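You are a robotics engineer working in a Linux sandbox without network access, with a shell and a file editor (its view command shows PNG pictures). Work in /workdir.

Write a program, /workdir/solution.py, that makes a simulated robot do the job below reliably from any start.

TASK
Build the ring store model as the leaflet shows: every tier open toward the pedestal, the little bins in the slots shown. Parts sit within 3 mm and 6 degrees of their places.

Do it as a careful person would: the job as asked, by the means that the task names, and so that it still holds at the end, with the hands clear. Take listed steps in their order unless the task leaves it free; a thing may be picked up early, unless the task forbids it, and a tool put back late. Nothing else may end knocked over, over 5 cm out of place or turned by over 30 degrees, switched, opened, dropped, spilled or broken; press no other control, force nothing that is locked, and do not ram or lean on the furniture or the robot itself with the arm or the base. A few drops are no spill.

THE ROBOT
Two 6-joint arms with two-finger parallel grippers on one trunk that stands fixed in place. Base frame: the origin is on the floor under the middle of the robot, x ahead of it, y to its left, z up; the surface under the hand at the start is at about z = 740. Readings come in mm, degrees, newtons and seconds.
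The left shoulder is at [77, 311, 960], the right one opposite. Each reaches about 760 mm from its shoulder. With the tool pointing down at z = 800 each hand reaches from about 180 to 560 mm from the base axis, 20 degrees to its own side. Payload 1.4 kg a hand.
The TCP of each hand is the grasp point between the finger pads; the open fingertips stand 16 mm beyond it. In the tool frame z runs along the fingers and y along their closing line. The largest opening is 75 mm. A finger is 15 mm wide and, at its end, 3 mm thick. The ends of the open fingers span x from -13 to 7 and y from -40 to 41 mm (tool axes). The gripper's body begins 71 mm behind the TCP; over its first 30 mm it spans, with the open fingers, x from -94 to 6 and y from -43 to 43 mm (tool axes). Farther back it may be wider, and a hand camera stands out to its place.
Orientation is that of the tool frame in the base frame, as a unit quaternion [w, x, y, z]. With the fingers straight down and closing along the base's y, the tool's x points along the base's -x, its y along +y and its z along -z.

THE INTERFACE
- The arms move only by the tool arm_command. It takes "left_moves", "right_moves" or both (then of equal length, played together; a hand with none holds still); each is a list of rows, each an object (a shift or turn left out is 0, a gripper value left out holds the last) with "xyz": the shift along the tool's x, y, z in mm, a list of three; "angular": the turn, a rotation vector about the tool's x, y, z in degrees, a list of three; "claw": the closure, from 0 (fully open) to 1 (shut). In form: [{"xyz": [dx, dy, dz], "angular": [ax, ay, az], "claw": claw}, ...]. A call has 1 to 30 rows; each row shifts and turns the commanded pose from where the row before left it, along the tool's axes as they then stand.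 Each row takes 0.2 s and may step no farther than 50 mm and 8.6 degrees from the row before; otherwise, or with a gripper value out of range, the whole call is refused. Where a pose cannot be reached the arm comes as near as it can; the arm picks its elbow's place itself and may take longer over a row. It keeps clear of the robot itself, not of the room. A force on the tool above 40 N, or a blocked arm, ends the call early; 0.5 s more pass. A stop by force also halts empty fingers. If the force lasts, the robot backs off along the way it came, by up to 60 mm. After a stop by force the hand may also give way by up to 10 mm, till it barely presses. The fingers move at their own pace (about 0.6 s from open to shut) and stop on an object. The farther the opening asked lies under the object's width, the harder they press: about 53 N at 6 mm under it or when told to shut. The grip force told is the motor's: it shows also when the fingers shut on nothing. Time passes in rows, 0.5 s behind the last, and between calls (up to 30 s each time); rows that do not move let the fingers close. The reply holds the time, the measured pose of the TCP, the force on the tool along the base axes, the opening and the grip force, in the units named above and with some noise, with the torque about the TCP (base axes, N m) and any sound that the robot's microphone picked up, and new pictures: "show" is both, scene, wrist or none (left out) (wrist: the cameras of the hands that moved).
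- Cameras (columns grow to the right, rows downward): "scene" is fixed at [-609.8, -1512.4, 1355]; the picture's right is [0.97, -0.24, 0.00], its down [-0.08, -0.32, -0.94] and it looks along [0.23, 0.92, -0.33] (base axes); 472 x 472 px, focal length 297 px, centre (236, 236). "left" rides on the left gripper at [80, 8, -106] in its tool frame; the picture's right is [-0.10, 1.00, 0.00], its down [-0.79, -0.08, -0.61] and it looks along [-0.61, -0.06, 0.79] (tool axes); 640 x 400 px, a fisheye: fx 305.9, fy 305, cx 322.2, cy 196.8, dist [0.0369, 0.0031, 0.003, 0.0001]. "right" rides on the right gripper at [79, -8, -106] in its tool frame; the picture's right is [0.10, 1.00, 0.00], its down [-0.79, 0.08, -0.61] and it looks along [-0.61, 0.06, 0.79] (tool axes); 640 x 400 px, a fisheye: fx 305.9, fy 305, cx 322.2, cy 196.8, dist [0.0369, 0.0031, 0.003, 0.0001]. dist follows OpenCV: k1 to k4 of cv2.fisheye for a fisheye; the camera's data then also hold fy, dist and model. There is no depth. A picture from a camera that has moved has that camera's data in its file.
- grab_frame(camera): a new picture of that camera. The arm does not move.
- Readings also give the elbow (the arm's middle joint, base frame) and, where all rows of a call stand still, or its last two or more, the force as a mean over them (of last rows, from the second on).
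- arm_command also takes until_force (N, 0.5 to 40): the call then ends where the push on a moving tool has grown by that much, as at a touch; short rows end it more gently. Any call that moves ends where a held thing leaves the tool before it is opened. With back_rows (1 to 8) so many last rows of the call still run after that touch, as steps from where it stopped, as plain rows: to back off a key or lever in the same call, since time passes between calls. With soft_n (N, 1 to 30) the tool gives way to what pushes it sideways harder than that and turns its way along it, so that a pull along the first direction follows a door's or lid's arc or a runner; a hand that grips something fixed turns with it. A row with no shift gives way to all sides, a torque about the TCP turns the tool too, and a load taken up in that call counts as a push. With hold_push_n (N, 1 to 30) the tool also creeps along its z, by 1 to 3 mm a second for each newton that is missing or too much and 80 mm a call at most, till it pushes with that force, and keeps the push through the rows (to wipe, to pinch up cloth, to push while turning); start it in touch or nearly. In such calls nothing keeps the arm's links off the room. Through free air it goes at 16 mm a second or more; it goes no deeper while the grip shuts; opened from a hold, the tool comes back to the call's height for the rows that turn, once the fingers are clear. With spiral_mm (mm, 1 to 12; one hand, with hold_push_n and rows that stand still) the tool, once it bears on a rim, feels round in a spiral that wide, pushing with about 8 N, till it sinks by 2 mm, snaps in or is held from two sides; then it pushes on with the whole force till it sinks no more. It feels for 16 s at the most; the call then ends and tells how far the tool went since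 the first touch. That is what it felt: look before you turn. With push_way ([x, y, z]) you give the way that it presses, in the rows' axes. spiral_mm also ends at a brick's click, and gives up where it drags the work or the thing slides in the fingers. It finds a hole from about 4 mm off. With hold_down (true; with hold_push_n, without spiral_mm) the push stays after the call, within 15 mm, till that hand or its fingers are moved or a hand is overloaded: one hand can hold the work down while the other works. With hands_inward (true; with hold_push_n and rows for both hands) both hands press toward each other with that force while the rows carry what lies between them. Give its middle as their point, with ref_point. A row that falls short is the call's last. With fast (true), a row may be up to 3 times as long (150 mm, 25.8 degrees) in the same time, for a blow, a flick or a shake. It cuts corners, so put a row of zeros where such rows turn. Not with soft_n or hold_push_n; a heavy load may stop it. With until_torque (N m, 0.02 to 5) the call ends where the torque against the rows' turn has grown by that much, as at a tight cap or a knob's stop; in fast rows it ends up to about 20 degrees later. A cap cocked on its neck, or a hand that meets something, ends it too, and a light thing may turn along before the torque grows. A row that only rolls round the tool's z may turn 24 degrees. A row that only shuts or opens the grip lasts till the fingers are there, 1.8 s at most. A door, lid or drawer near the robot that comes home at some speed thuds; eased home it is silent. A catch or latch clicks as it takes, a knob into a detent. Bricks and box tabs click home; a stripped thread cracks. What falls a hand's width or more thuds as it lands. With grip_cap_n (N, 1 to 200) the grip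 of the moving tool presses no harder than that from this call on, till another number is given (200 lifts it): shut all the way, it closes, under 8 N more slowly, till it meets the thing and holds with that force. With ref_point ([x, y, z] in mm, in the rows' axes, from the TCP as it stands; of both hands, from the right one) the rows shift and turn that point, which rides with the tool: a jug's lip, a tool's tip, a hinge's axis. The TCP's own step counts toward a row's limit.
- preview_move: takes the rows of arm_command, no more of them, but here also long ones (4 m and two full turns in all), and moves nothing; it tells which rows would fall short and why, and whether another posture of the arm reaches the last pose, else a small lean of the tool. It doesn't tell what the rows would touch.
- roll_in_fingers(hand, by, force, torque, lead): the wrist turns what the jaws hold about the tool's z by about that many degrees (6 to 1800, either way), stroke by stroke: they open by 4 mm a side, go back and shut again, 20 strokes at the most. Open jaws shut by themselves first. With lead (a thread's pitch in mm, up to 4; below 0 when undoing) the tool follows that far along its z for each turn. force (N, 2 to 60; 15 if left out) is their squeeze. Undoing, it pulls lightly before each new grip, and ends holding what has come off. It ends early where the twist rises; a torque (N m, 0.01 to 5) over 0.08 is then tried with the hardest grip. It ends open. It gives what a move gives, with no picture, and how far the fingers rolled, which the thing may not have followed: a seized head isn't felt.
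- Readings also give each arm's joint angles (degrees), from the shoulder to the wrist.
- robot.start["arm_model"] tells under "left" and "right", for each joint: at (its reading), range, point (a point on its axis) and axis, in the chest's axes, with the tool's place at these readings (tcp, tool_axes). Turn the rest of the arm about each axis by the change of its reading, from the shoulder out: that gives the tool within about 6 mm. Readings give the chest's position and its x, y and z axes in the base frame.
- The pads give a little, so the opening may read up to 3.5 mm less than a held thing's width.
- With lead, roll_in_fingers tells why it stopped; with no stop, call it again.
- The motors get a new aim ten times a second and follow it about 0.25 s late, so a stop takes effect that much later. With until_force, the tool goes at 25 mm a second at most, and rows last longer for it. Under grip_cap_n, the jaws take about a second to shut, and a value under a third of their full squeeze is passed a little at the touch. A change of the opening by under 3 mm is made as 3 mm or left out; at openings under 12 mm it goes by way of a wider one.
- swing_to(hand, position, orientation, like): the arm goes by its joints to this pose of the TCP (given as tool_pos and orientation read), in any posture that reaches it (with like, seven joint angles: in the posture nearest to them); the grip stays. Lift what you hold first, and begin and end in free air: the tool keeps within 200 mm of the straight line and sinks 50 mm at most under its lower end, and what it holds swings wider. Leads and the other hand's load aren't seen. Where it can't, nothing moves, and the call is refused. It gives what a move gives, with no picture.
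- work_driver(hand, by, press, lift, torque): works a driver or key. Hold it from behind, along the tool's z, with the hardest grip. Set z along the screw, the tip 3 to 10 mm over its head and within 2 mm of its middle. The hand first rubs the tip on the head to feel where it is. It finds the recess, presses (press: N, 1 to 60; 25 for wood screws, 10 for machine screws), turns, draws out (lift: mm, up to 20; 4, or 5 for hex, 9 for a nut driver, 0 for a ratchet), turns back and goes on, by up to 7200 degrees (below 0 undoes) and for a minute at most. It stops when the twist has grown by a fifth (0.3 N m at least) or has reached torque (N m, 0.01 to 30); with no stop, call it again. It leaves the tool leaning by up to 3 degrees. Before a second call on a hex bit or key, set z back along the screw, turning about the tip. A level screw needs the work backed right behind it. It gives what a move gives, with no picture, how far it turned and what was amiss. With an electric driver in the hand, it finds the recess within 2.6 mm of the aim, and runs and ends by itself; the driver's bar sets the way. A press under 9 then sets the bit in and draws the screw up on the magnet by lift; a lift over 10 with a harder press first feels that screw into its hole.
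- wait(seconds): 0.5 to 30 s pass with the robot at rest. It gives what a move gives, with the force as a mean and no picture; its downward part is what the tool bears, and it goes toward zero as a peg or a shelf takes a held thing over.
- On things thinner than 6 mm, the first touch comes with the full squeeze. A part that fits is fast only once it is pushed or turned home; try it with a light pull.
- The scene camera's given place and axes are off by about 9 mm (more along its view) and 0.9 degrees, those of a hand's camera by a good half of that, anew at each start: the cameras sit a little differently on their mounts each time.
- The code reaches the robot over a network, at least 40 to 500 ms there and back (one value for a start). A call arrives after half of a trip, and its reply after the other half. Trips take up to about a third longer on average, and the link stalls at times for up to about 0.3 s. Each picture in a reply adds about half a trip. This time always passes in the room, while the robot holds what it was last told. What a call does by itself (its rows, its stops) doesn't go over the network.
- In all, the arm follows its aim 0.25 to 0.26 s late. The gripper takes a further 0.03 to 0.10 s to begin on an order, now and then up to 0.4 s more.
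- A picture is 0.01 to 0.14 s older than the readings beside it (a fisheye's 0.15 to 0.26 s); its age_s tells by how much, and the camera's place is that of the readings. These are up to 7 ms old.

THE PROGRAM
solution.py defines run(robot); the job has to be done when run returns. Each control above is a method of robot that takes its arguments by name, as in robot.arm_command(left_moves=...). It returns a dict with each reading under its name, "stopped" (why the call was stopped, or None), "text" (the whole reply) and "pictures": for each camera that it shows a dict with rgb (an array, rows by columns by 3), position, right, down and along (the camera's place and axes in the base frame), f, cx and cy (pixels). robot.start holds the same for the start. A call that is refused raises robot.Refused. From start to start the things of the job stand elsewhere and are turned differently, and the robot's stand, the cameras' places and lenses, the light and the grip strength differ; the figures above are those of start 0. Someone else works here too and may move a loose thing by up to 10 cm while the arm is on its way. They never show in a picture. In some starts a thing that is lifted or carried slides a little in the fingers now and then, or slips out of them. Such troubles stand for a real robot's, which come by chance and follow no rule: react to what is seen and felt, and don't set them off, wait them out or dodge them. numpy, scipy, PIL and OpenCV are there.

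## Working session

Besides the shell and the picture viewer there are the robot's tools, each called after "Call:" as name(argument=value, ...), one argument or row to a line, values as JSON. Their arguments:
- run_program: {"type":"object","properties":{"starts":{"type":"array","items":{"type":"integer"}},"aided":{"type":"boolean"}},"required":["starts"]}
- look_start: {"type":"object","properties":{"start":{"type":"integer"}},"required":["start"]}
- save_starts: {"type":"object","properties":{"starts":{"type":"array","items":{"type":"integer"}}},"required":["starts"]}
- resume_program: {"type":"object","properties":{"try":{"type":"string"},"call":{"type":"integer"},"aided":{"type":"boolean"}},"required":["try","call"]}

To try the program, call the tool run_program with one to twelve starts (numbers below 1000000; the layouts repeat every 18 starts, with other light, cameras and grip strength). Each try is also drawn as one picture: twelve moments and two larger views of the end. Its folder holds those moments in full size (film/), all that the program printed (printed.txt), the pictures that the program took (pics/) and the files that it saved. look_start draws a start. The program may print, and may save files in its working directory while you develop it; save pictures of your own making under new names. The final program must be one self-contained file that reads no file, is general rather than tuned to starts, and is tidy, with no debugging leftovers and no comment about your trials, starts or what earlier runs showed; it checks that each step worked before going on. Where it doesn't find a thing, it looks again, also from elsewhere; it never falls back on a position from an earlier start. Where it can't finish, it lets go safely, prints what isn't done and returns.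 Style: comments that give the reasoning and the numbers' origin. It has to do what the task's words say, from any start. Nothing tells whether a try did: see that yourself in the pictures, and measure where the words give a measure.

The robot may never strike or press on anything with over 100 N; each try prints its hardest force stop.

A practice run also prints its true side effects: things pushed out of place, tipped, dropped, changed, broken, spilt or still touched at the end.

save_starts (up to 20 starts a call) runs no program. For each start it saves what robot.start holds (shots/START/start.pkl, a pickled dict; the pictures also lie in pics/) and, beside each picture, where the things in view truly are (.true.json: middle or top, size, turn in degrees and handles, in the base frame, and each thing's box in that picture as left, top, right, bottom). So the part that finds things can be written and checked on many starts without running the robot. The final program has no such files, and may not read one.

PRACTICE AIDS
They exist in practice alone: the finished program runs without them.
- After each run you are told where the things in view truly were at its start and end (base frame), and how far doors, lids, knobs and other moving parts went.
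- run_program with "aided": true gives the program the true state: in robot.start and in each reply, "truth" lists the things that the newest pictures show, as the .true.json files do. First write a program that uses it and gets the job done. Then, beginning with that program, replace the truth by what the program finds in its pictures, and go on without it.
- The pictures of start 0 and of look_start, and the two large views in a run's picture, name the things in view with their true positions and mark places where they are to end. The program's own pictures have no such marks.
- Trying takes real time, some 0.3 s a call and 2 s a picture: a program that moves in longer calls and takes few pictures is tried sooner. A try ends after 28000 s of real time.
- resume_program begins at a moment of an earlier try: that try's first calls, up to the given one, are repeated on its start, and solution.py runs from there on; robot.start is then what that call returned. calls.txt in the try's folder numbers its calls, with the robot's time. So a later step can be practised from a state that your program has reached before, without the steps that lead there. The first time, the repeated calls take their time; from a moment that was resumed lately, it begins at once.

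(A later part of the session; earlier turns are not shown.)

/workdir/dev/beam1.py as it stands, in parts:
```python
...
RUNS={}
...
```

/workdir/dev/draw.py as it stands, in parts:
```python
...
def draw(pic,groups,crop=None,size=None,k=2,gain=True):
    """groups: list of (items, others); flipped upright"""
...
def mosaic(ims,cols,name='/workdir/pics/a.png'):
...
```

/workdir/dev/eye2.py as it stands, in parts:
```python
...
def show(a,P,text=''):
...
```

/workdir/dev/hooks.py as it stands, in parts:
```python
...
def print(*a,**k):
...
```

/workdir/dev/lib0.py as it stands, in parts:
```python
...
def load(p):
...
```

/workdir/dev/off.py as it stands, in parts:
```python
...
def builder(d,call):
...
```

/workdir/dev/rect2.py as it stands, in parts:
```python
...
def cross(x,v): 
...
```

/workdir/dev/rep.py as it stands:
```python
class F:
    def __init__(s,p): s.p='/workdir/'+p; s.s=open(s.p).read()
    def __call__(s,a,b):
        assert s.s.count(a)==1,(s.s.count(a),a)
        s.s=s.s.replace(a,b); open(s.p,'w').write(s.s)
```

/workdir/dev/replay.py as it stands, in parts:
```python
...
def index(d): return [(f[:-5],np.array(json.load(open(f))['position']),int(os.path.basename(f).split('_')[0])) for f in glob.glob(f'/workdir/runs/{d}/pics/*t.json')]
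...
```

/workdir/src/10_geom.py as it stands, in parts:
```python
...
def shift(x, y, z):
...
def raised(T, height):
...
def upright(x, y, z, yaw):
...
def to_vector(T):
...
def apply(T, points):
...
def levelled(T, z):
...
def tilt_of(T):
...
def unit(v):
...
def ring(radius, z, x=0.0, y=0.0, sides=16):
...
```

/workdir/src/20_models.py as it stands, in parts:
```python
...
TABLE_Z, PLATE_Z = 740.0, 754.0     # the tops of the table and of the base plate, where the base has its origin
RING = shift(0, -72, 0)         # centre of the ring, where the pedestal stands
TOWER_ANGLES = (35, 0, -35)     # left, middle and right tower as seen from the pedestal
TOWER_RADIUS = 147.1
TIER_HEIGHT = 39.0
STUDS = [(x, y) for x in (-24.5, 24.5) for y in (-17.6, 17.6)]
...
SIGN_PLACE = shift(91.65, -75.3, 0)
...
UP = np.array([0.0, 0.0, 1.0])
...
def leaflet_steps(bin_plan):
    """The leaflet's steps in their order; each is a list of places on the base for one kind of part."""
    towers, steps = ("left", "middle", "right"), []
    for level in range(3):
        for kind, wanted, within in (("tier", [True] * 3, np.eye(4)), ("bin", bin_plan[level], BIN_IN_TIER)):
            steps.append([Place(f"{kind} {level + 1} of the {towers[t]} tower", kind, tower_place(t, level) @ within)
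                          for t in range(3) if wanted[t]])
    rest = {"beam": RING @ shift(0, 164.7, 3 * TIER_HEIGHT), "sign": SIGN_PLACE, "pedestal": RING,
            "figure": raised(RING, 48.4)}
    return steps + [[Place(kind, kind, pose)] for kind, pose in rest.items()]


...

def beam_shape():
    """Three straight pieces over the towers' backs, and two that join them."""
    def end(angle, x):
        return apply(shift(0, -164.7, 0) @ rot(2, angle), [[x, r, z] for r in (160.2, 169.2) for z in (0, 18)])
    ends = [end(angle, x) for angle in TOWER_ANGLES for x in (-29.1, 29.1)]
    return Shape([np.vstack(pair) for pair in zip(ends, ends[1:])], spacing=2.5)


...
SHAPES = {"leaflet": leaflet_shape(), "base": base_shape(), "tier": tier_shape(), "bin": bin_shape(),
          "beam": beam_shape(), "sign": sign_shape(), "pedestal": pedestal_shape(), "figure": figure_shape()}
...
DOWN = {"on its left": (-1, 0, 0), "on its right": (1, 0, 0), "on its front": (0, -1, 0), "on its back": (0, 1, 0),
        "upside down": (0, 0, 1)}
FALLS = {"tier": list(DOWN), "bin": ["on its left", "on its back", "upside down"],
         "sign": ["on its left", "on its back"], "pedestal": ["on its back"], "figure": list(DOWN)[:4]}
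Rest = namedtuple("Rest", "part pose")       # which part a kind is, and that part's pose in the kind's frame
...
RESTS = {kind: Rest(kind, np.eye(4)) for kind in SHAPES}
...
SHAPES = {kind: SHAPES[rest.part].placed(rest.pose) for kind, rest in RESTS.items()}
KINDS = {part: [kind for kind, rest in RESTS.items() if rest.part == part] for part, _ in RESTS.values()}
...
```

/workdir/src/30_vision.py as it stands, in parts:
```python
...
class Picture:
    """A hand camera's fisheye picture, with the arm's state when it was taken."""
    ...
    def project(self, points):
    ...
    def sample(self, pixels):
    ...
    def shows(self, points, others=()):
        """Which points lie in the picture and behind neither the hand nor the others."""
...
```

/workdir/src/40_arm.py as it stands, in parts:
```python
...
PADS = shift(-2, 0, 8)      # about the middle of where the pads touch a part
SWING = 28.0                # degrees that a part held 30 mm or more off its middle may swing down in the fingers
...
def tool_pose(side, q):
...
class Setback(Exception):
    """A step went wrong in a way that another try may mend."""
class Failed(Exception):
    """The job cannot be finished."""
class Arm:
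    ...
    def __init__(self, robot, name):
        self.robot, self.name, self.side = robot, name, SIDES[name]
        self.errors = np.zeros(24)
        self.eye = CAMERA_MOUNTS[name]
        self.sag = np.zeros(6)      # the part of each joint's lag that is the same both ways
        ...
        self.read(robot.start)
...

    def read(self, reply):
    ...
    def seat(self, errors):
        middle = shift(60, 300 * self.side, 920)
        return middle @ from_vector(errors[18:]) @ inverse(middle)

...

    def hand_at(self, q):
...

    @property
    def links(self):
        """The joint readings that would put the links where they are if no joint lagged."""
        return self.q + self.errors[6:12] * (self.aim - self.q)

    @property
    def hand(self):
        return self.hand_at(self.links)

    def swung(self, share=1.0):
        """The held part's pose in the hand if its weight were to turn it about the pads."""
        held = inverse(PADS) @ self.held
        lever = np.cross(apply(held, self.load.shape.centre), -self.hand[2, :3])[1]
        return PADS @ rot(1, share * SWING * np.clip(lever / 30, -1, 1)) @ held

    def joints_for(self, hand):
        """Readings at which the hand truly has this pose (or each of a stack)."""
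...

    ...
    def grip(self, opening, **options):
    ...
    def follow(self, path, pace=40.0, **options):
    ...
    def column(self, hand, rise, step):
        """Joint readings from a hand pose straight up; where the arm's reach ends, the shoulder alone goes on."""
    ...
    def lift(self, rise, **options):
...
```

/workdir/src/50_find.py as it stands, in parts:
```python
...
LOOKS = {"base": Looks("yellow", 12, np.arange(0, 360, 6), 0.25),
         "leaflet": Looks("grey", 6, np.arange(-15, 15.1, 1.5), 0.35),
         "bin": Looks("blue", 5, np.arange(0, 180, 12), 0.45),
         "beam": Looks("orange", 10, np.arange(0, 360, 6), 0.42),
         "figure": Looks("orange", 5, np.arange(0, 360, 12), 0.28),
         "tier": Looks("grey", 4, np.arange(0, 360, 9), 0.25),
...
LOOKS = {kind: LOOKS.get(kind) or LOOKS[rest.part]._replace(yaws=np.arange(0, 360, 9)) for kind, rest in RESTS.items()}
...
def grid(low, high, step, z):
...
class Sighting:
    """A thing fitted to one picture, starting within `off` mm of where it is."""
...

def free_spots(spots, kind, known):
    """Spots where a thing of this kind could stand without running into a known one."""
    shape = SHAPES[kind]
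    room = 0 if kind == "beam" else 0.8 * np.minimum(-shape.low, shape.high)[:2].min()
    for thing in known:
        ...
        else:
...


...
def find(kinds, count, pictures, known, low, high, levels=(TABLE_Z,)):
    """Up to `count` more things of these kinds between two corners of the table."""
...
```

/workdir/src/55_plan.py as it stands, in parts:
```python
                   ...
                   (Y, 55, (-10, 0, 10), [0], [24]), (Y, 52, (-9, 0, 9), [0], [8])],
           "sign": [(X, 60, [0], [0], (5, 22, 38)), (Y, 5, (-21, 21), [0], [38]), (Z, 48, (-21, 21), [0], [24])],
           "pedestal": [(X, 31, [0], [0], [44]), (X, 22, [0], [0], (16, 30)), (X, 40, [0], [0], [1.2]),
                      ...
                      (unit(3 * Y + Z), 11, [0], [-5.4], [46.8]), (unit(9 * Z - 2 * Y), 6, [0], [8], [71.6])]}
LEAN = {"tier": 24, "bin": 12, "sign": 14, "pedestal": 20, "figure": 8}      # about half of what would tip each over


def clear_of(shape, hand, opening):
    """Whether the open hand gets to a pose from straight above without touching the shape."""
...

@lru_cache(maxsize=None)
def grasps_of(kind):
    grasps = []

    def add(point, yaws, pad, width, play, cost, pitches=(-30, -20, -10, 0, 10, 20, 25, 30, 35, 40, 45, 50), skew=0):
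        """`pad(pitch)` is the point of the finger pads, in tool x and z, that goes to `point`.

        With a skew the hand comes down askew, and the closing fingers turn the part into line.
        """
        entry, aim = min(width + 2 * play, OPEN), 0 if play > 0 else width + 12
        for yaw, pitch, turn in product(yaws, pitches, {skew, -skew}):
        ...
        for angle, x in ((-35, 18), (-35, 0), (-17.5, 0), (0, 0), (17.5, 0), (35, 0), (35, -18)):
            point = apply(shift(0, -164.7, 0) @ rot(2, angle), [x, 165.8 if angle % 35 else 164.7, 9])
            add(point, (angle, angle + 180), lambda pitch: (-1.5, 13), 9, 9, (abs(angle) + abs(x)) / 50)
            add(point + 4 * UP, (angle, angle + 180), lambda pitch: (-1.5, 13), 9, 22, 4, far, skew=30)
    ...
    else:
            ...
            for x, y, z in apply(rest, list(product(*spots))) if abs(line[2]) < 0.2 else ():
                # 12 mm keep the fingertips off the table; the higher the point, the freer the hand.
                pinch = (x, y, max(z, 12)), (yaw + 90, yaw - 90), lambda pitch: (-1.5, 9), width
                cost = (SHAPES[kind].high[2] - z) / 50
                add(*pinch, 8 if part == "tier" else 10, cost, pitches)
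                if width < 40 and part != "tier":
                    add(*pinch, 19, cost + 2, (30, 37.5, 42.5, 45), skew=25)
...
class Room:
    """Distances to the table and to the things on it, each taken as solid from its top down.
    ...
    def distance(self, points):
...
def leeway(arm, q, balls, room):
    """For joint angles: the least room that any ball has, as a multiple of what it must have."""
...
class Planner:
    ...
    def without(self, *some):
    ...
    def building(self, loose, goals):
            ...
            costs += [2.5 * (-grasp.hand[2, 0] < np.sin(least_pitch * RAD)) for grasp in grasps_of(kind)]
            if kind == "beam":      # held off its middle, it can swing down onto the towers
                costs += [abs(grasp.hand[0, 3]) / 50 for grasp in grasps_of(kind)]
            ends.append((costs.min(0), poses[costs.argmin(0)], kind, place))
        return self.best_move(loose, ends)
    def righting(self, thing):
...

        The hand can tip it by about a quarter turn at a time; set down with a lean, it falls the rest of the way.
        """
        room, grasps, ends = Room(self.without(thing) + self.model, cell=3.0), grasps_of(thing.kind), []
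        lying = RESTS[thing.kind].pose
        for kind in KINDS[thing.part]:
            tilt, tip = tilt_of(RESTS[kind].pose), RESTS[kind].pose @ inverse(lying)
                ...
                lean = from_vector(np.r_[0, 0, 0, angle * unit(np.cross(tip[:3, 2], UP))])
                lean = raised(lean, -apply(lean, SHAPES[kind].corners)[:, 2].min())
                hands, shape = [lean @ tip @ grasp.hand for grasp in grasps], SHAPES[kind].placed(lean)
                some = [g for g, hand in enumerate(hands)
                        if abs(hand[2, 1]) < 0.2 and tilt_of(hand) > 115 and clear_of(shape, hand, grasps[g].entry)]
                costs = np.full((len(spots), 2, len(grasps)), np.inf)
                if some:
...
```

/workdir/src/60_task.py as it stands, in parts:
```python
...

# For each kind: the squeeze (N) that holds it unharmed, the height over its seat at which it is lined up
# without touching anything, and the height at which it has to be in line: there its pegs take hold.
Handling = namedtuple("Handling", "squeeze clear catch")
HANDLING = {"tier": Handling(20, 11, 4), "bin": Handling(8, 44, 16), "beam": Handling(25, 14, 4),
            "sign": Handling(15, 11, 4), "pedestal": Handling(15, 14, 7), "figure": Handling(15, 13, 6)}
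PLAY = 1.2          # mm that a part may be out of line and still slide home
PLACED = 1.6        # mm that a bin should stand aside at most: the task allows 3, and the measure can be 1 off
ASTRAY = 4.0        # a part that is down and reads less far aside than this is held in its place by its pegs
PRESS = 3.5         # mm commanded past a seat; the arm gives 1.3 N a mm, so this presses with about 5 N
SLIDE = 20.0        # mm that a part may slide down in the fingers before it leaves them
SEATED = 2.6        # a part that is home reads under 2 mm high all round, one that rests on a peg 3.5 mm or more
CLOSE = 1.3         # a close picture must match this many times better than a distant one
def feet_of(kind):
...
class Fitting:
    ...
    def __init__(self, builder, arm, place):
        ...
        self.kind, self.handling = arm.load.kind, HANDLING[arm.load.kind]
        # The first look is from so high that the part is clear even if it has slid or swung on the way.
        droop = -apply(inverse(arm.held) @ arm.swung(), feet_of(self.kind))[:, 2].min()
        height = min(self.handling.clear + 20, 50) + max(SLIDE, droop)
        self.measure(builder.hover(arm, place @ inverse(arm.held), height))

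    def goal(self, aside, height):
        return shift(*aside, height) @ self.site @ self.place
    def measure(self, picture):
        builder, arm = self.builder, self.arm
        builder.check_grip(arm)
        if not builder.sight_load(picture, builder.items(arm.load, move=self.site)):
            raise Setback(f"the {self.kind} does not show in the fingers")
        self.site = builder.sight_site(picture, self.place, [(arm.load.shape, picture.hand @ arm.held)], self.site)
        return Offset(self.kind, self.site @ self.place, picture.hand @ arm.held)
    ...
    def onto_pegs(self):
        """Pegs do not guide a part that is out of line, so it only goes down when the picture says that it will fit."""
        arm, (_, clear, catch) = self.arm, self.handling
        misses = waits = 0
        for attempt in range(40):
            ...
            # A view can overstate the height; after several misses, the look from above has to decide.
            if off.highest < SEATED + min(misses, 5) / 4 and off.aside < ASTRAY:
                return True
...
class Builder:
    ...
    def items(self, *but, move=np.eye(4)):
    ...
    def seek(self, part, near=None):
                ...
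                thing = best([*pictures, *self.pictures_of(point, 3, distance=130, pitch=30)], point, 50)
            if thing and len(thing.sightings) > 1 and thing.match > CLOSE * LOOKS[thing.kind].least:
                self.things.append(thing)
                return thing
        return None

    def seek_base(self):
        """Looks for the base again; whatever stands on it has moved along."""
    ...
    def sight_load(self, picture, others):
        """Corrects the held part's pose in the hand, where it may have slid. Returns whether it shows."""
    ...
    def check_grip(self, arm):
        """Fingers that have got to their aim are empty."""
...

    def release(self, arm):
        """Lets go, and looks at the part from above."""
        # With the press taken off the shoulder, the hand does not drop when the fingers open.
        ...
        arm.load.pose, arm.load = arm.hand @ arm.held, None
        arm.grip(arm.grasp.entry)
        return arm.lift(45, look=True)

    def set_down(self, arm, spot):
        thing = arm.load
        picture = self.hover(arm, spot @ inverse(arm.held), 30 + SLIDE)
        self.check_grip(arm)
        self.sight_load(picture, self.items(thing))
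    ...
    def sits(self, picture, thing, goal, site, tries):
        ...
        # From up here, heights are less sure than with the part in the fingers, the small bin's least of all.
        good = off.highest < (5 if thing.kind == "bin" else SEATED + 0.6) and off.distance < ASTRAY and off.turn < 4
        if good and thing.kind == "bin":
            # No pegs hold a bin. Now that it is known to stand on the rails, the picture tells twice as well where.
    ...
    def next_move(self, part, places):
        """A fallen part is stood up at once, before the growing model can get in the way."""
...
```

```bash
cd /workdir && cp -r src /tmp/src_bak_050 && python - <<'EOF'
exec(open('/workdir/dev/rep.py').read())
rep=F('src/20_models.py')
rep('''         "sign": ["on its left", "on its back"], "pedestal": ["on its back"], "figure": list(DOWN)[:4]}''',
'''         "beam": ["on its front", "on its back"], "sign": ["on its left", "on its back"],
         "pedestal": ["on its back"], "figure": list(DOWN)[:4]}''')
rep('''def beam_shape():
    """Three straight pieces over the towers' backs, and two that join them."""
    def end(angle, x):
        return apply(shift(0, -164.7, 0) @ rot(2, angle), [[x, r, z] for r in (160.2, 169.2) for z in (0, 18)])
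    ends = [end(angle, x) for angle in TOWER_ANGLES for x in (-29.1, 29.1)]
''','''def on_beam(angle, points):
    """Points in the beam's frame, given from the middle of its piece at this angle round the ring."""
    return apply(shift(0, -BEAM_RADIUS, 0) @ rot(2, angle) @ shift(0, BEAM_RADIUS, 0), points)


def beam_shape():
    """Three straight pieces over the towers' backs, and two that join them."""
    ends = [on_beam(angle, [[x, y, z] for y in (-4.5, 4.5) for z in (0, 18)])
            for angle in TOWER_ANGLES for x in (-29.1, 29.1)]
''')
rep('''TOWER_RADIUS = 147.1
''','''TOWER_RADIUS, BEAM_RADIUS = 147.1, 164.7
''')
rep('RING @ shift(0, 164.7, 3 * TIER_HEIGHT), "sign": SIGN_PLACE, "pedestal": RING,','RING @ shift(0, BEAM_RADIUS, 3 * TIER_HEIGHT), "sign": SIGN_PLACE, "pedestal": RING,')

rep=F('src/50_find.py')
rep('''def free_spots(spots, kind, known):
    """Spots where a thing of this kind could stand without running into a known one."""
    shape = SHAPES[kind]
    room = 0 if kind == "beam" else''','''def holes_below(kind, sighting):
    """The beam's outline is the same both ways up; above 0 if its dark holes show in its supposed underside."""
    picture, pose, evidence = sighting.picture, sighting.pose @ RESTS[kind].pose, 0.0
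    for z, sign in ((-0.8, 1), (18.8, -1)):
        holes, beside = (apply(pose, np.vstack([on_beam(angle, [[-x, 0, z], [x, 0, z]]) for angle in TOWER_ANGLES]))
                         for x in (STUDS[-1][0], 16))
        light = picture.sample(picture.project(np.array([holes, beside]))).mean(2) + 10
        evidence += sign * np.sum((1 - light[0] / light[1]) * picture.shows(holes, [(SHAPES["beam"], pose)]))
    return evidence


def free_spots(spots, kind, known):
    """Spots where a thing of this kind could stand without running into a known one."""
    shape = SHAPES[kind]
    room = 0 if kind == "beam" else''')
EOF
cat > /tmp/b3.py <<'EOF'
exec(open('/workdir/dev/off.py').read())
d='050_start84'; b=builder(d,414)
T=pickle.load(open(f'/workdir/runs/{d}/trace.pkl','rb'))
def pic(n):
    f=f'/workdir/runs/{d}/pics/{n}_left'; j=json.load(open(f+'.json')); a=b.arms[0]
    e=min([e for e in T if e['h']=='left' and e['call']>423],key=lambda e:np.linalg.norm((tool_pose(1,e['q'])@CAMERA_MOUNTS['left'])[:3,3]-j['position']))
    a.q=e['q']; a.aim=e['aims'][-1]; a.width=75; a.reply={'pictures':{'left':dict(j,rgb=np.array(Image.open(f+'.png').convert('RGB')))}}; return Picture(a)
P=[pic(n) for n in (485,487,488,489,490,492)]
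known=[t for t in b.things if t.part!='beam']
for k in KINDS['beam']:
    print(k,SHAPES[k].low,SHAPES[k].high)
    r=find([k],1,P[:4],known,(400,70),(740,400),[TABLE_Z,PLATE_Z])
    if r: t=r[0]; print(to_vector(t.pose),t.match,[round(s.match,2) for s in t.sightings],[round(holes_below(k,s),2) for s in t.sightings])
r=find(KINDS['beam'],1,P,known,(400,70),(740,400),[TABLE_Z,PLATE_Z])[0]; print(r.kind,to_vector(r.pose))
ims=[]
for p in P:
    s=Sighting(p,r.kind,r.pose,[],6); print(round(s.match,2),round(holes_below(r.kind,s),2))
    im=draw(p,[([(r.shape,s.pose)],[])],None,k=1)
    for z,c in((0,(0,255,0)),(18,(255,0,0))):
        for q in p.project(apply(s.pose@RESTS[r.kind].pose,np.vstack([on_beam(a,[[-24.5,0,z],[24.5,0,z]]) for a in TOWER_ANGLES]))): cv2.circle(im,(int(640-q[0]),int(400-q[1])),6,c,1)
    ims.append(im[200:])
mosaic(ims,2)
EOF
python /tmp/b3.py
```

```text
beam [-120.89  -50.16    0.  ] [120.89   4.5   18.  ]
beam on its front [-120.89   -9.      0.  ] [120.89   9.    54.66]
beam on its back [-120.89   -9.      0.  ] [120.89   9.    54.66]
[545.76 275.47 740.     0.     0.   -88.09] 0.7891238507266132 [0.9, 0.85, 0.8, 0.76] [np.float32(0.04), np.float32(0.04), np.float32(0.03), np.float32(-0.02)]
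beam on its back [547.8  269.73 740.     0.     0.   -87.97]
0.85 0.02
0.9 -0.0
0.8 -0.0
0.76 -0.02
0.86 -0.06
0.91 -0.58
```

View /workdir/pics/a.png

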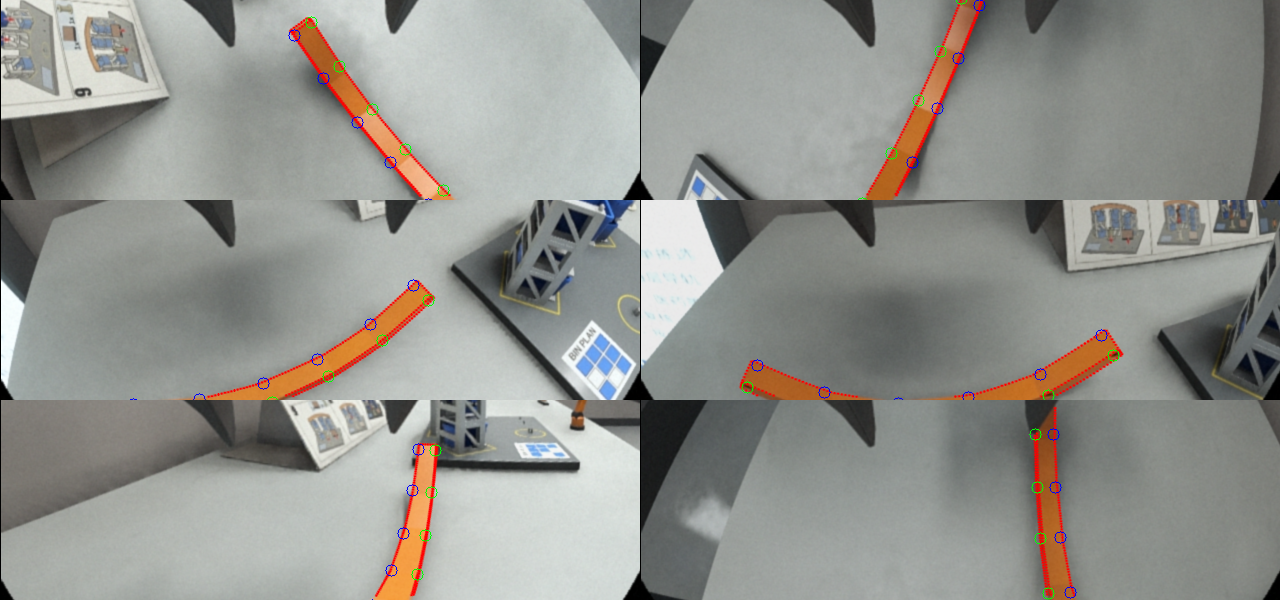

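```bash
cd /workdir && cat >> /tmp/b3.py <<'EOF'
ims=[]
p=P[3]; s=Sighting(p,r.kind,r.pose,[],6)
ims.append(draw(p,[([],[])],(140,0,280,80),k=4.5))
ims.append(draw(p,[([],[])],(440,0,580,80),k=4.5))
mosaic(ims,2)
EOF
python /tmp/b3.py >/dev/null
```

```text
(no output)
```

View /workdir/pics/a.png

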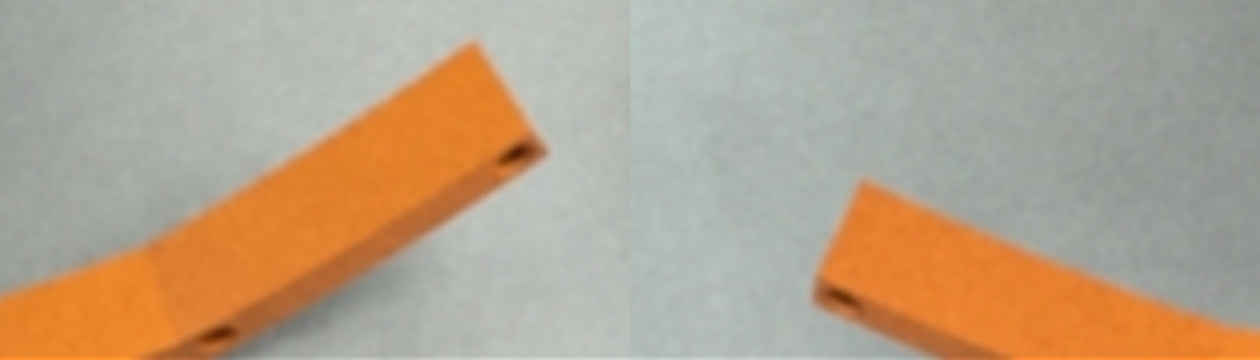

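```bash
cd /workdir && python - <<'EOF'
import re
exec(open('/workdir/dev/rep.py').read())
s=open('src/50_find.py').read()
a=s.index('def holes_below'); b=s.index('def free_spots')
s=s[:a]+'''def right_way_up(kind, sighting):
    """The beam's outline is the same both ways up. Above 0 if the picture shows its holes in the supposed underside."""
    picture, pose, evidence = sighting.picture, sighting.pose @ RESTS[kind].pose, 0.0
    eye = apply(inverse(pose), picture.pose[:3, 3])
    z = 18 * (eye[2] > 9)       # the face that is in view
    for angle, side in product(TOWER_ANGLES, (-1, 1)):
        hole, beside = (on_beam(angle, grid((side * x - 2, -2), (side * x + 2, 2), 1, z)) for x in (24.5, 14))
        points = apply(pose, np.array([hole, beside]))
        if picture.shows(points.reshape(-1, 3)).all():
            darkest = picture.sample(picture.project(points)).mean(2).min(1) + 10
            # A hole is darker by a third or more; the more squarely the face is seen, the more that counts.
            squarely = unit(hole.mean(0) - eye)[2]
            evidence += (0.85 - darkest[0] / darkest[1]) * squarely * abs(squarely)
    return evidence


'''+s[b:]
open('src/50_find.py','w').write(s)

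rep=F('src/60_task.py')
rep('''            if thing and len(thing.sightings) > 1 and thing.match > CLOSE * LOOKS[thing.kind].least:
''','''            if thing and len(thing.sightings) > 1 and thing.match > CLOSE * LOOKS[thing.kind].least:
                if part == "beam" and sum(right_way_up(thing.kind, sighting) for sighting in thing.sightings) < 0:
                    if thing.kind == part:
                        raise Failed("the beam lies upside down, and no hand can turn it over")
                    thing.pose = thing.pose @ rot(2, 180)
''')
rep('''        # The first look is from so high that the part is clear even if it has slid or swung on the way.
        droop = -apply(inverse(arm.held) @ arm.swung(), feet_of(self.kind))[:, 2].min()
        height = min(self.handling.clear + 20, 50) + max(SLIDE, droop)
        self.measure(builder.hover(arm, place @ inverse(arm.held), height))

''','''        if self.kind == "beam":
            # Should it have slipped, it would sweep the towers over; so it comes round them and is checked first.
            near_side = np.sign(apply(inverse(place), arm.shoulder)[1])
            builder.check_load(self.hover(place @ shift(0, 110 * near_side, 0)), builder.items(arm.load))
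        self.measure(self.hover(place))

    def hover(self, place):
        """Takes a picture from so high that the part is clear even if it has slid or swung on the way."""
        arm = self.arm
        droop = -apply(inverse(arm.held) @ arm.swung(), feet_of(self.kind))[:, 2].min()
        return self.builder.hover(arm, place @ inverse(arm.held), min(self.handling.clear + 20, 50) + max(SLIDE, droop))

''')
rep('''        builder.check_grip(arm)
        if not builder.sight_load(picture, builder.items(arm.load, move=self.site)):
            raise Setback(f"the {self.kind} does not show in the fingers")
''','''        builder.check_load(picture, builder.items(arm.load, move=self.site))
''')
rep('''    def release(self, arm):
''','''    def check_load(self, picture, others):
        self.check_grip(picture.arm)
        if not self.sight_load(picture, others):
            raise Setback(f"the {picture.arm.load.part} does not show in the fingers")

    def release(self, arm):
''')
rep('''        arm.grip(arm.grasp.entry)
        return arm.lift(45, look=True)
''','''        arm.grip(arm.grasp.entry)
        closing = arm.hand[:3, 1]
        if abs(closing[2]) > 0.5:       # the lower finger is drawn out from under the part
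            aside = -30 * np.sign(closing[2]) * unit(closing[:2])
            arm.follow([arm.joints_for(shift(*aside, 6) @ arm.hand)], 8)
        return arm.lift(45, look=True)
''')
rep('''# For each kind: the squeeze (N) that holds it unharmed, the height over its seat at which it is lined up
# without touching anything, and the height at which it has to be in line: there its pegs take hold.
Handling = namedtuple("Handling", "squeeze clear catch")
HANDLING = {"tier": Handling(20, 11, 4), "bin": Handling(8, 44, 16), "beam": Handling(25, 14, 4),
            "sign": Handling(15, 11, 4), "pedestal": Handling(15, 14, 7), "figure": Handling(15, 13, 6)}
''','''# For each kind: the squeeze (N) that holds it unharmed; the height over its seat at which it is lined up without
# touching anything; the height at which it has to be in line, as its pegs take hold; and the distance aside within
# which it can only be down if they are in its holes, whatever the picture reads: a wide foot would rest on them.
Handling = namedtuple("Handling", "squeeze clear catch astray")
HANDLING = {"tier": Handling(20, 11, 4, 4), "bin": Handling(8, 44, 16, 4), "beam": Handling(25, 14, 4, 4),
            "sign": Handling(15, 11, 4, 7), "pedestal": Handling(15, 14, 7, 7), "figure": Handling(15, 13, 6, 7)}
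''')
rep('''ASTRAY = 4.0        # a part that is down and reads less far aside than this is held in its place by its pegs
''','')
rep('''        arm, (_, clear, catch) = self.arm, self.handling
        misses''','''        arm, (_, clear, catch, astray) = self.arm, self.handling
        misses''')
rep('''        arm, (_, clear, catch) = self.arm, self.handling
        aside''','''        arm, (_, clear, catch, _) = self.arm, self.handling
        aside''')
rep('and off.aside < ASTRAY:','and off.aside < astray:')
rep('''        good = off.highest < (5 if thing.kind == "bin" else SEATED + 0.6) and off.distance < ASTRAY and off.turn < 4
''','''        down = off.highest < (5 if thing.kind == "bin" else SEATED + 0.6)
        good = down and off.distance < HANDLING[thing.kind].astray and off.turn < 4
''')

rep=F('src/40_arm.py')
rep('''        self.errors = np.zeros(24)
''','''        self.shoulder = np.array([60, 300 * self.side, 960])
        self.errors = np.zeros(24)
''')
rep('middle = shift(60, 300 * self.side, 920)','middle = shift(*self.shoulder - 40 * UP)')

rep=F('src/55_plan.py')
rep('''           "sign": [(X, 60''','''           "beam": [(Z, 18, [0], [0], [9])],
           "sign": [(X, 60''')
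rep('''LEAN = {"tier": 24, "bin": 12, "sign": 14, "pedestal": 20, "figure": 8}      # about half of what would tip each over
''','''# Leans from which a part falls back onto its underside: about half of what would tip it over, for the beam two thirds.
LEAN = {"tier": 24, "bin": 12, "beam": 44, "sign": 14, "pedestal": 20, "figure": 8}
''')
rep('''            point = apply(shift(0, -164.7, 0) @ rot(2, angle), [x, 165.8 if angle % 35 else 164.7, 9])
''','''            point = on_beam(angle, [x, 1.1 if angle % 35 else 0, 9])
''')
rep('''                # 12 mm keep the fingertips off the table; the higher the point, the freer the hand.
                pinch = (x, y, max(z, 12)), (yaw + 90, yaw - 90), lambda pitch: (-1.5, 9), width
''','''                # 12 mm keep the fingertips well off the table; the higher the point, the freer the hand.
                pinch = (x, y, max(z, min(12, z + 5.5))), (yaw + 90, yaw - 90), lambda pitch: (-1.5, 9), width
''')
rep('if width < 40 and part != "tier":','if width < 40 and part not in ("tier", "beam"):')
rep('''    @lru_cache(maxsize=None)
    def free(a, b):
        count = int(np.abs(np.subtract(a, b)).max() / 1.5) + 2
        return leeway(arm, np.linspace(a, b, count), balls, room).min()
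''','''    @lru_cache(maxsize=None)
    def free(a, b):
        q = np.linspace(a, b, int(np.abs(np.subtract(a, b)).max() / 1.5) + 2)
        room_left = leeway(arm, q, balls, room).min()
        if arm.load and arm.load.part == "beam":        # it can swing far down, so it had better pass over nothing
            shadow = apply(arm.hand_at(q) @ arm.held, arm.load.shape.points[::8]) * [1, 1, 0] + (PLATE_Z + 30) * UP
            if room.distance(shadow).min() < 15:
                return 0.6 * min(room_left, 1)
        return room_left
''')
rep('''            if kind == "beam":      # held off its middle, it can swing down onto the towers
                costs += [abs(grasp.hand[0, 3]) / 50 for grasp in grasps_of(kind)]
''','''            if kind == "beam":      # held off its middle, it can swing down onto the towers
                costs += [6 * (abs(grasp.hand[0, 3]) > 25) for grasp in grasps_of(kind)]
''')
rep('''        The hand can tip it by about a quarter turn at a time; set down with a lean, it falls the rest of the way.
        """''','''        The hand can tip it by about a quarter turn at a time; set down with a lean, it falls the rest of the way.
        The beam can only be rolled toward one finger, so it is let go with room for that finger under it.
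        """''')
rep('''        lying = RESTS[thing.kind].pose
''','''        lying, rolled = RESTS[thing.kind].pose, thing.part == "beam"
''')
rep('''                lean = raised(lean, -apply(lean, SHAPES[kind].corners)[:, 2].min())
''','''                lean = raised(lean, 14 * rolled - apply(lean, SHAPES[kind].corners)[:, 2].min())
''')
rep('''                some = [g for g, hand in enumerate(hands)
                        if abs(hand[2, 1]) < 0.2 and tilt_of(hand) > 115 and clear_of(shape, hand, grasps[g].entry)]
''','''                some = [g for g, hand in enumerate(hands) if tilt_of(hand) > 115
                        and (rolled or abs(hand[2, 1]) < 0.2 and clear_of(shape, hand, grasps[g].entry))]
''')
EOF
grep -n "on_beam" src/*.py; sed -n '/def beam_shape/,/^$/p' src/20_models.py
```

```text
src/20_models.py:83:def on_beam(angle, points):
src/20_models.py:90:    ends = [on_beam(angle, [[x, y, z] for y in (-4.5, 4.5) for z in (0, 18)])
src/50_find.py:221:        hole, beside = (on_beam(angle, grid((side * x - 2, -2), (side * x + 2, 2), 1, z)) for x in (24.5, 14))
src/55_plan.py:76:            point = on_beam(angle, [x, 1.1 if angle % 35 else 0, 9])
def beam_shape():
    """Three straight pieces over the towers' backs, and two that join them."""
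    ends = [on_beam(angle, [[x, y, z] for y in (-4.5, 4.5) for z in (0, 18)])
            for angle in TOWER_ANGLES for x in (-29.1, 29.1)]
    return Shape([np.vstack(pair) for pair in zip(ends, ends[1:])], spacing=2.5)
```

```bash
cd /workdir && python /tmp/b3.py 2>&1 | tail -3; sed -i 's/holes_below/right_way_up/g' /tmp/b3.py; python /tmp/b3.py | tail -8; cat > dev/beam2.py <<'EOF'
__name__='x'; exec(open('/workdir/dev/beam1.py').read())
def fly(b,m,hands):
    """route through hand poses; returns text"""
    a=m.arm; t=m.thing; a.load=t; a.grasp=m.grasp; a.width=9; a.held=inverse(m.grasp.hand)@RESTS[t.kind].pose@inverse(RESTS[m.kind].pose)
    a.q=a.aim=a.column(t.pose@m.grasp.pick,25,8)[-1]; t.kind=m.kind; out=[]
    def follow(path,**k):
        q=np.vstack([np.linspace(x,y,12) for x,y in zip([a.q]+list(path[:-1]),path)]); P=apply(a.hand_at(q)@a.held,t.shape.points[::8]); room=Room(b.planner.without(t))
        out.append(f"[z{P[...,2].min(1).max()-740:.0f} s{room.distance(P*[1,1,0]+784*UP).min():.0f}]"); a.q=a.aim=np.array(path[-1])
    a.follow=follow; b.park=lambda arm:None
    try:
        for pose,h in hands:
            droop=-apply(inverse(a.held)@a.swung(),feet_of('beam'))[:,2].min()
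            b.hover(a,pose@inverse(a.held),h+max(20,droop) if h==34 else h)
    except Setback as e: out.append(str(e))
    a.load=None; return ''.join(out)
def run_(b,t):
    for i in range(5):
        t0=time.time(); m=b.next_move('beam',b.steps[6])
        if m is None: print('   none'); break
        s=show(m); side=np.sign(apply(inverse(m.goal),m.arm.shoulder)[1])
        r=fly(b,m,[(m.goal@shift(0,110*side,0),34),(m.goal,34)] if m.place else [(m.goal,50)])
        print('   ',s[5:],r,f'{time.time()-t0:.0f}s')
        t.pose=levelled(m.goal,TABLE_Z); t.moves+=1
        if m.place: break
for L,(d,c) in sorted(RUNS.items()):
    if len(sys.argv)>1 and str(L) not in sys.argv[1:]: continue
    b=builder(d,c); t=[t for t in b.things if t.part=='beam'][0]; print(L); run_(b,t)
b=builder(*RUNS[12]); t=[t for t in b.things if t.part=='beam'][0]
for k,p in (('beam on its back',(547,270,-88)),('beam on its front',(500,300,20))):
    t.kind=k; t.pose=upright(p[0],p[1],740,p[2]); t.moves=0; print(k,len(grasps_of(k))); run_(b,t)
EOF
python dev/beam2.py
```

```text
    if r: t=r[0]; print(to_vector(t.pose),t.match,[round(s.match,2) for s in t.sightings],[round(holes_below(k,s),2) for s in t.sightings])
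                                                                                                 ^^^^^^^^^^^
NameError: name 'holes_below' is not defined
[545.76 275.47 740.     0.     0.   -88.09] 0.7891238507266132 [0.9, 0.85, 0.8, 0.76] [np.float64(0.0), np.float64(0.0), np.float64(0.0), np.float64(0.09)]
beam on its back [547.8  269.73 740.     0.     0.   -87.97]
0.85 0.01
0.9 0.0
0.8 -0.0
0.76 0.09
0.86 -0.0
0.91 -0.02
0
    [609. 322. -93.] Lw9y35p30 cost 8.1 -> beam [z269 s20][z344 s0] 3s
1
    [640. 273. -91.] Lw9y35p35 cost 8.2 -> beam [z391 s20][z344 s0] 2s
2
    [600. 238.  64.] Lw9y-180p-10 cost 3.3 -> [ 410.   50. -135.] [z75 s44] 3s
    [ 410.   50. -135.] Rw9y-180p10 cost 0.4 -> beam [z235 s0][z185 s0] 1s
3
    [596. 279. -90.] Lw9y-163p-10 cost 5.0 -> [500. 320.  60.] [z150 s33] 2s
    [500. 320.  60.] Lw9y0p45 cost 2.4 -> beam [z254 s20][z335 s0] 1s
4
    [545. 115. -89.] Lw9y-180p0 cost 2.8 -> [ 440.   80. -135.] [z51 s35] 2s
    [ 440.   80. -135.] Rw9y-180p20 cost 0.9 -> beam [z359 s18][z285 s0] 1s
5
    [612. 125. 155.] Lw9y145p10 cost 3.6 -> [ 470.   50. -150.] [z150 s44] 3s
    [ 470.   50. -150.] Rw9y-180p20 cost 0.9 -> beam [z213 s20][z235 s0] 1s
6
    [591. 285. -90.] Lw9y35p10 cost 4.5 -> [590. 290. -15.] [z233 s41] 2s
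    [590. 290. -15.] Lw9y0p45 cost 2.0 -> beam [z235 s20][z285 s0] 1s
7
    [569. 274. -99.] Lw9y0p0 cost 3.2 -> [530. 290. -75.] [z50 s43] 2s
    [530. 290. -75.] Lw9y0p35 cost 1.6 -> beam [z257 s17][z285 s0] 1s
8
    [553. 324. -94.] Lw9y0p35 cost 2.5 -> beam [z249 s20][z285 s0] 2s
9
    [600. 306. -95.] Lw9y-18p-10 cost 3.0 -> [530. 290. -90.] [z122 s44] 2s
    [530. 290. -90.] Lw9y-180p20 cost 0.6 -> beam [z285 s0][z235 s0] 2s
10
    [643. 430. -89.] Lw9y-180p45S cost 5.0 -> beam [z185 s20][z187 s0] 3s
11
    [763. 263.  23.] Lw9y35p45S cost 8.0 -> [ 560.  260. -105.] [z150 s33] 3s
    [ 560.  260. -105.] Lw9y-180p25 cost 1.0 -> beam [z246 s26][z285 s0] 1s
12
    [588. 235. -94.] Lw9y35p30 cost 7.7 -> beam [z269 s17][z344 s0] 3s
13
    [542. 255. -95.] Lw9y0p45 cost 2.3 -> beam [z256 s20][z285 s0] 1s
14
    [ 616.  393. -113.] Lw9y145p10 cost 4.5 -> [320. 230. -90.] [z159 s29] 3s
    [320. 230. -90.] Rw9y-180p35 cost 1.6 -> beam [z185 s20][z285 s0] 1s
15
    [607. 320. -89.] Lw9y-145p0 cost 5.3 -> [530. 380.  60.] [z150 s35] 2s
    [530. 380.  60.] Lw9y0p45 cost 2.4 -> beam [z285 s0][z335 s0] 2s
16
    [614. 183. 154.] Lw9y145p0 cost 4.1 -> [ 440.  140. -150.] [z150 s44] 3s
    [ 440.  140. -150.] Rw9y-180p35 cost 1.5 -> beam [z187 s20][z285 s0] 1s
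17
    [674. 308. 167.] Lw9y145p20 cost 3.6 -> [560. 350. -75.] [z150 s44] 3s
    [560. 350. -75.] Lw9y0p10 cost 0.4 -> beam [z185 s43][z186 s0] 1s
beam on its back 4
    on its back [547. 270. -88.] Lw18y-180p0 cost 5.2 -> [ 530.  260. -154.] [z64 s44] 0s
    [ 530.  260. -165.] Lw9y-180p10 cost 7.9 -> [350. 140. 165.] [z55 s44] 2s
    [350. 140. 165.] Rw9y0p-30 cost 5.3 -> beam [z224 s0][z285 s0] 4s
beam on its front 32
    on its front [500. 300.  20.] Lw18y0p20 cost 3.1 -> [480. 310.   0.] [z90 s44] 1s
    [480. 310.   0.] Lw9y35p30 cost 7.7 -> beam [z269 s0][z344 s0] 3s
```

```bash
cd /workdir && python - <<'EOF'
exec(open('/workdir/dev/rep.py').read())
rep=F('src/55_plan.py')
rep('''           "beam": [(Z, 18, [0], [0], [9])],
''','''           "beam": [(Z, 18, [0], [0], [9]), (Z, 18, (-50, 50), [-7], [9]), (Z, 18, (-103, 103), [-35], [9])],
''')
rep('''                cost = (SHAPES[kind].high[2] - z) / 50
''','''                cost = (SHAPES[kind].high[2] - z + 1.5 * abs(x) * (part == "beam")) / 50
''')
rep('if width < 40 and part not in ("tier", "beam"):','if width < 40 and part != "tier":')
rep('costs += [6 * (abs(grasp.hand[0, 3]) > 25)','costs += [9 * (abs(grasp.hand[0, 3]) > 25)')
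rep('''    @lru_cache(maxsize=None)
    def free(a, b):
        q = np.linspace(a, b, int(np.abs(np.subtract(a, b)).max() / 1.5) + 2)
        room_left = leeway(arm, q, balls, room).min()
        if arm.load and arm.load.part == "beam":        # it can swing far down, so it had better pass over nothing
            shadow = apply(arm.hand_at(q) @ arm.held, arm.load.shape.points[::8]) * [1, 1, 0] + (PLATE_Z + 30) * UP
            if room.distance(shadow).min() < 15:
                return 0.6 * min(room_left, 1)
        return room_left
''','''    def over_something(q):
        below = apply(arm.hand_at(q) @ arm.held, arm.load.shape.points[::8]) * [1, 1, 0] + (PLATE_Z + 30) * UP
        return room.distance(below).min() < 15

    # A load that may come to hang far down had better pass over nothing.
    wary = arm.may_dangle and not over_something(goal)

    @lru_cache(maxsize=None)
    def free(a, b):
        q = np.linspace(a, b, int(np.abs(np.subtract(a, b)).max() / 1.5) + 2)
        room_left = leeway(arm, q, balls, room).min()
        return 0.6 * min(room_left, 1) if wary and over_something(q) else room_left
''')
rep=F('src/40_arm.py')
rep('''    def swung(self, share=1.0):
        """The held part's pose in the hand if its weight were to turn it about the pads."""
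        held = inverse(PADS) @ self.held
        lever = np.cross(apply(held, self.load.shape.centre), -self.hand[2, :3])[1]
        return PADS @ rot(1, share * SWING * np.clip(lever / 30, -1, 1)) @ held
''','''    @property
    def lever(self):
        """The arm (mm) by which the held part's weight turns it about the closing line."""
        return np.cross(apply(inverse(PADS) @ self.held, self.load.shape.centre), -self.hand[2, :3])[1]

    @property
    def may_dangle(self):
        """The beam, held off its middle, swings right down if the grip gives at all."""
        return self.load is not None and self.load.part == "beam" and abs(self.lever) > 25

    def swung(self, share=1.0):
        """The held part's pose in the hand if its weight were to turn it about the pads."""
        return PADS @ rot(1, share * SWING * np.clip(self.lever / 30, -1, 1)) @ inverse(PADS) @ self.held
''')
rep=F('src/60_task.py')
rep('''        if self.kind == "beam":
            # Should it have slipped, it would sweep the towers over; so it comes round them and is checked first.
            near_side = np.sign(apply(inverse(place), arm.shoulder)[1])
''','''        if arm.may_dangle:
            # Hanging down, it would sweep the towers over; so it comes round them and is checked beside them first.
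            near_side = np.sign(apply(inverse(place), (arm.shoulder + arm.hand[:3, 3]) / 2)[1])
''')
s=open('dev/beam2.py').read()
s=s.replace("[(m.goal@shift(0,110*side,0),34),(m.goal,34)] if m.place","[(m.goal@shift(0,110*side,0),34)]*int(abs(m.grasp.hand[0,3])>25)+[(m.goal,34)] if m.place")
s=s.replace("(('beam on its back',(547,270,-88)),","(('beam on its back',(547,270,-88)),('beam on its back',(620,270,-88)),('beam on its back',(680,320,20)),")
open('dev/beam2.py','w').write(s)
EOF
python dev/beam2.py
```

```text
0
    [609. 322. -93.] Lw9y35p30 cost 11.1 -> beam [z269 s20][z344 s0] 3s
1
    [640. 273. -91.] Lw9y35p35 cost 11.2 -> beam [z391 s20][z344 s0] 2s
2
    [600. 238.  64.] Lw9y-180p-10 cost 3.3 -> [ 410.   50. -135.] [z75 s44] 3s
    [ 410.   50. -135.] Rw9y-180p10 cost 0.4 -> beam [z210 s0] 0s
3
    [596. 279. -90.] Lw9y-163p-10 cost 5.0 -> [500. 320.  60.] [z150 s33] 2s
    [500. 320.  60.] Lw9y0p45 cost 2.4 -> beam [z226 s0] 0s
4
    [545. 115. -89.] Lw9y-180p0 cost 2.8 -> [ 440.   80. -135.] [z51 s35] 3s
    [ 440.   80. -135.] Rw9y-180p20 cost 0.9 -> beam [z185 s0] 0s
5
    [612. 125. 155.] Lw9y145p10 cost 3.6 -> [ 470.   50. -150.] [z150 s44] 2s
    [ 470.   50. -150.] Rw9y-180p20 cost 0.9 -> beam [z185 s0] 0s
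6
    [591. 285. -90.] Lw9y35p10 cost 4.5 -> [590. 290. -15.] [z233 s41] 2s
    [590. 290. -15.] Lw9y0p45 cost 2.0 -> beam [z185 s0] 0s
7
    [569. 274. -99.] Lw9y0p0 cost 3.2 -> [530. 290. -75.] [z50 s43] 2s
    [530. 290. -75.] Lw9y0p35 cost 1.6 -> beam [z185 s0] 0s
8
    [553. 324. -94.] Lw9y0p35 cost 2.5 -> beam [z203 s0] 2s
9
    [600. 306. -95.] Lw9y-18p-10 cost 3.0 -> [530. 290. -90.] [z122 s44] 2s
    [530. 290. -90.] Lw9y-180p20 cost 0.6 -> beam [z278 s0] 0s
10
    [643. 430. -89.] Lw9y-180p45S cost 5.0 -> beam [z210 s0] 2s
11
    [763. 263.  23.] Lw9y35p45S cost 8.0 -> [ 560.  260. -105.] [z150 s33] 3s
    [ 560.  260. -105.] Lw9y-180p25 cost 1.0 -> beam [z231 s0] 0s
12
    [588. 235. -94.] Lw9y-163p0 cost 8.2 -> [350. 140. 165.] [z117 s31] 2s
    [350. 140. 165.] Rw9y0p-30 cost 5.3 -> beam [z226 s0] 3s
13
    [542. 255. -95.] Lw9y0p45 cost 2.3 -> beam [z226 s0] 0s
14
    [ 616.  393. -113.] Lw9y145p10 cost 4.5 -> [320. 230. -90.] [z159 s29] 3s
    [320. 230. -90.] Rw9y-180p35 cost 1.6 -> beam [z205 s0] 0s
15
    [607. 320. -89.] Lw9y-145p0 cost 5.3 -> [530. 380.  60.] [z150 s35] 2s
    [530. 380.  60.] Lw9y0p45 cost 2.4 -> beam [z205 s0] 0s
16
    [614. 183. 154.] Lw9y145p0 cost 4.1 -> [ 440.  140. -135.] [z150 s44] 2s
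    [ 440.  140. -135.] Rw9y-180p35 cost 1.5 -> beam [z185 s0] 0s
17
    [674. 308. 167.] Lw9y145p20 cost 3.6 -> [560. 350. -75.] [z150 s44] 3s
    [560. 350. -75.] Lw9y0p10 cost 0.4 -> beam [z210 s0] 0s
beam on its back 152
    on its back [547. 270. -88.] Lw18y-180p0 cost 5.2 -> [ 530.  260. -154.] [z64 s44] 3s
    [ 530.  260. -165.] Lw9y-180p10 cost 7.9 -> [350. 140. 165.] [z55 s44] 2s
    [350. 140. 165.] Rw9y0p-30 cost 5.3 -> beam [z226 s0] 3s
beam on its back 152
    on its back [620. 270. -88.] Lw18y0p43S cost 8.9 -> [580. 260. -85.] [z125 s44] 3s
    [580. 260. -90.] Lw9y-163p0 cost 8.2 -> [350. 140. 165.] [z122 s38] 3s
    [350. 140. 165.] Rw9y0p-30 cost 5.3 -> beam [z226 s0] 3s
beam on its back 152
    on its back [680. 320.  20.] Lw18y0p20 cost 6.5 -> [580. 310.   0.] [z125 s44] 3s
    [580. 310.   0.] Lw9y18p10 cost 10.0 -> [ 380.  260. -105.] [z125 s44] 2s
    [ 380.  260. -105.] Rw9y-180p45 cost 7.1 -> beam [z181 s0] 3s
beam on its front 190
    on its front [500. 300.  20.] Lw18y0p20 cost 3.1 -> [480. 310.   0.] [z90 s44] 4s
    [480. 310.   0.] Lw9y0p0 cost 9.2 -> [ 380.  260. -105.] [z55 s44] 3s
    [ 380.  260. -105.] Rw9y-180p45 cost 7.1 -> beam [z181 s0] 3s
```

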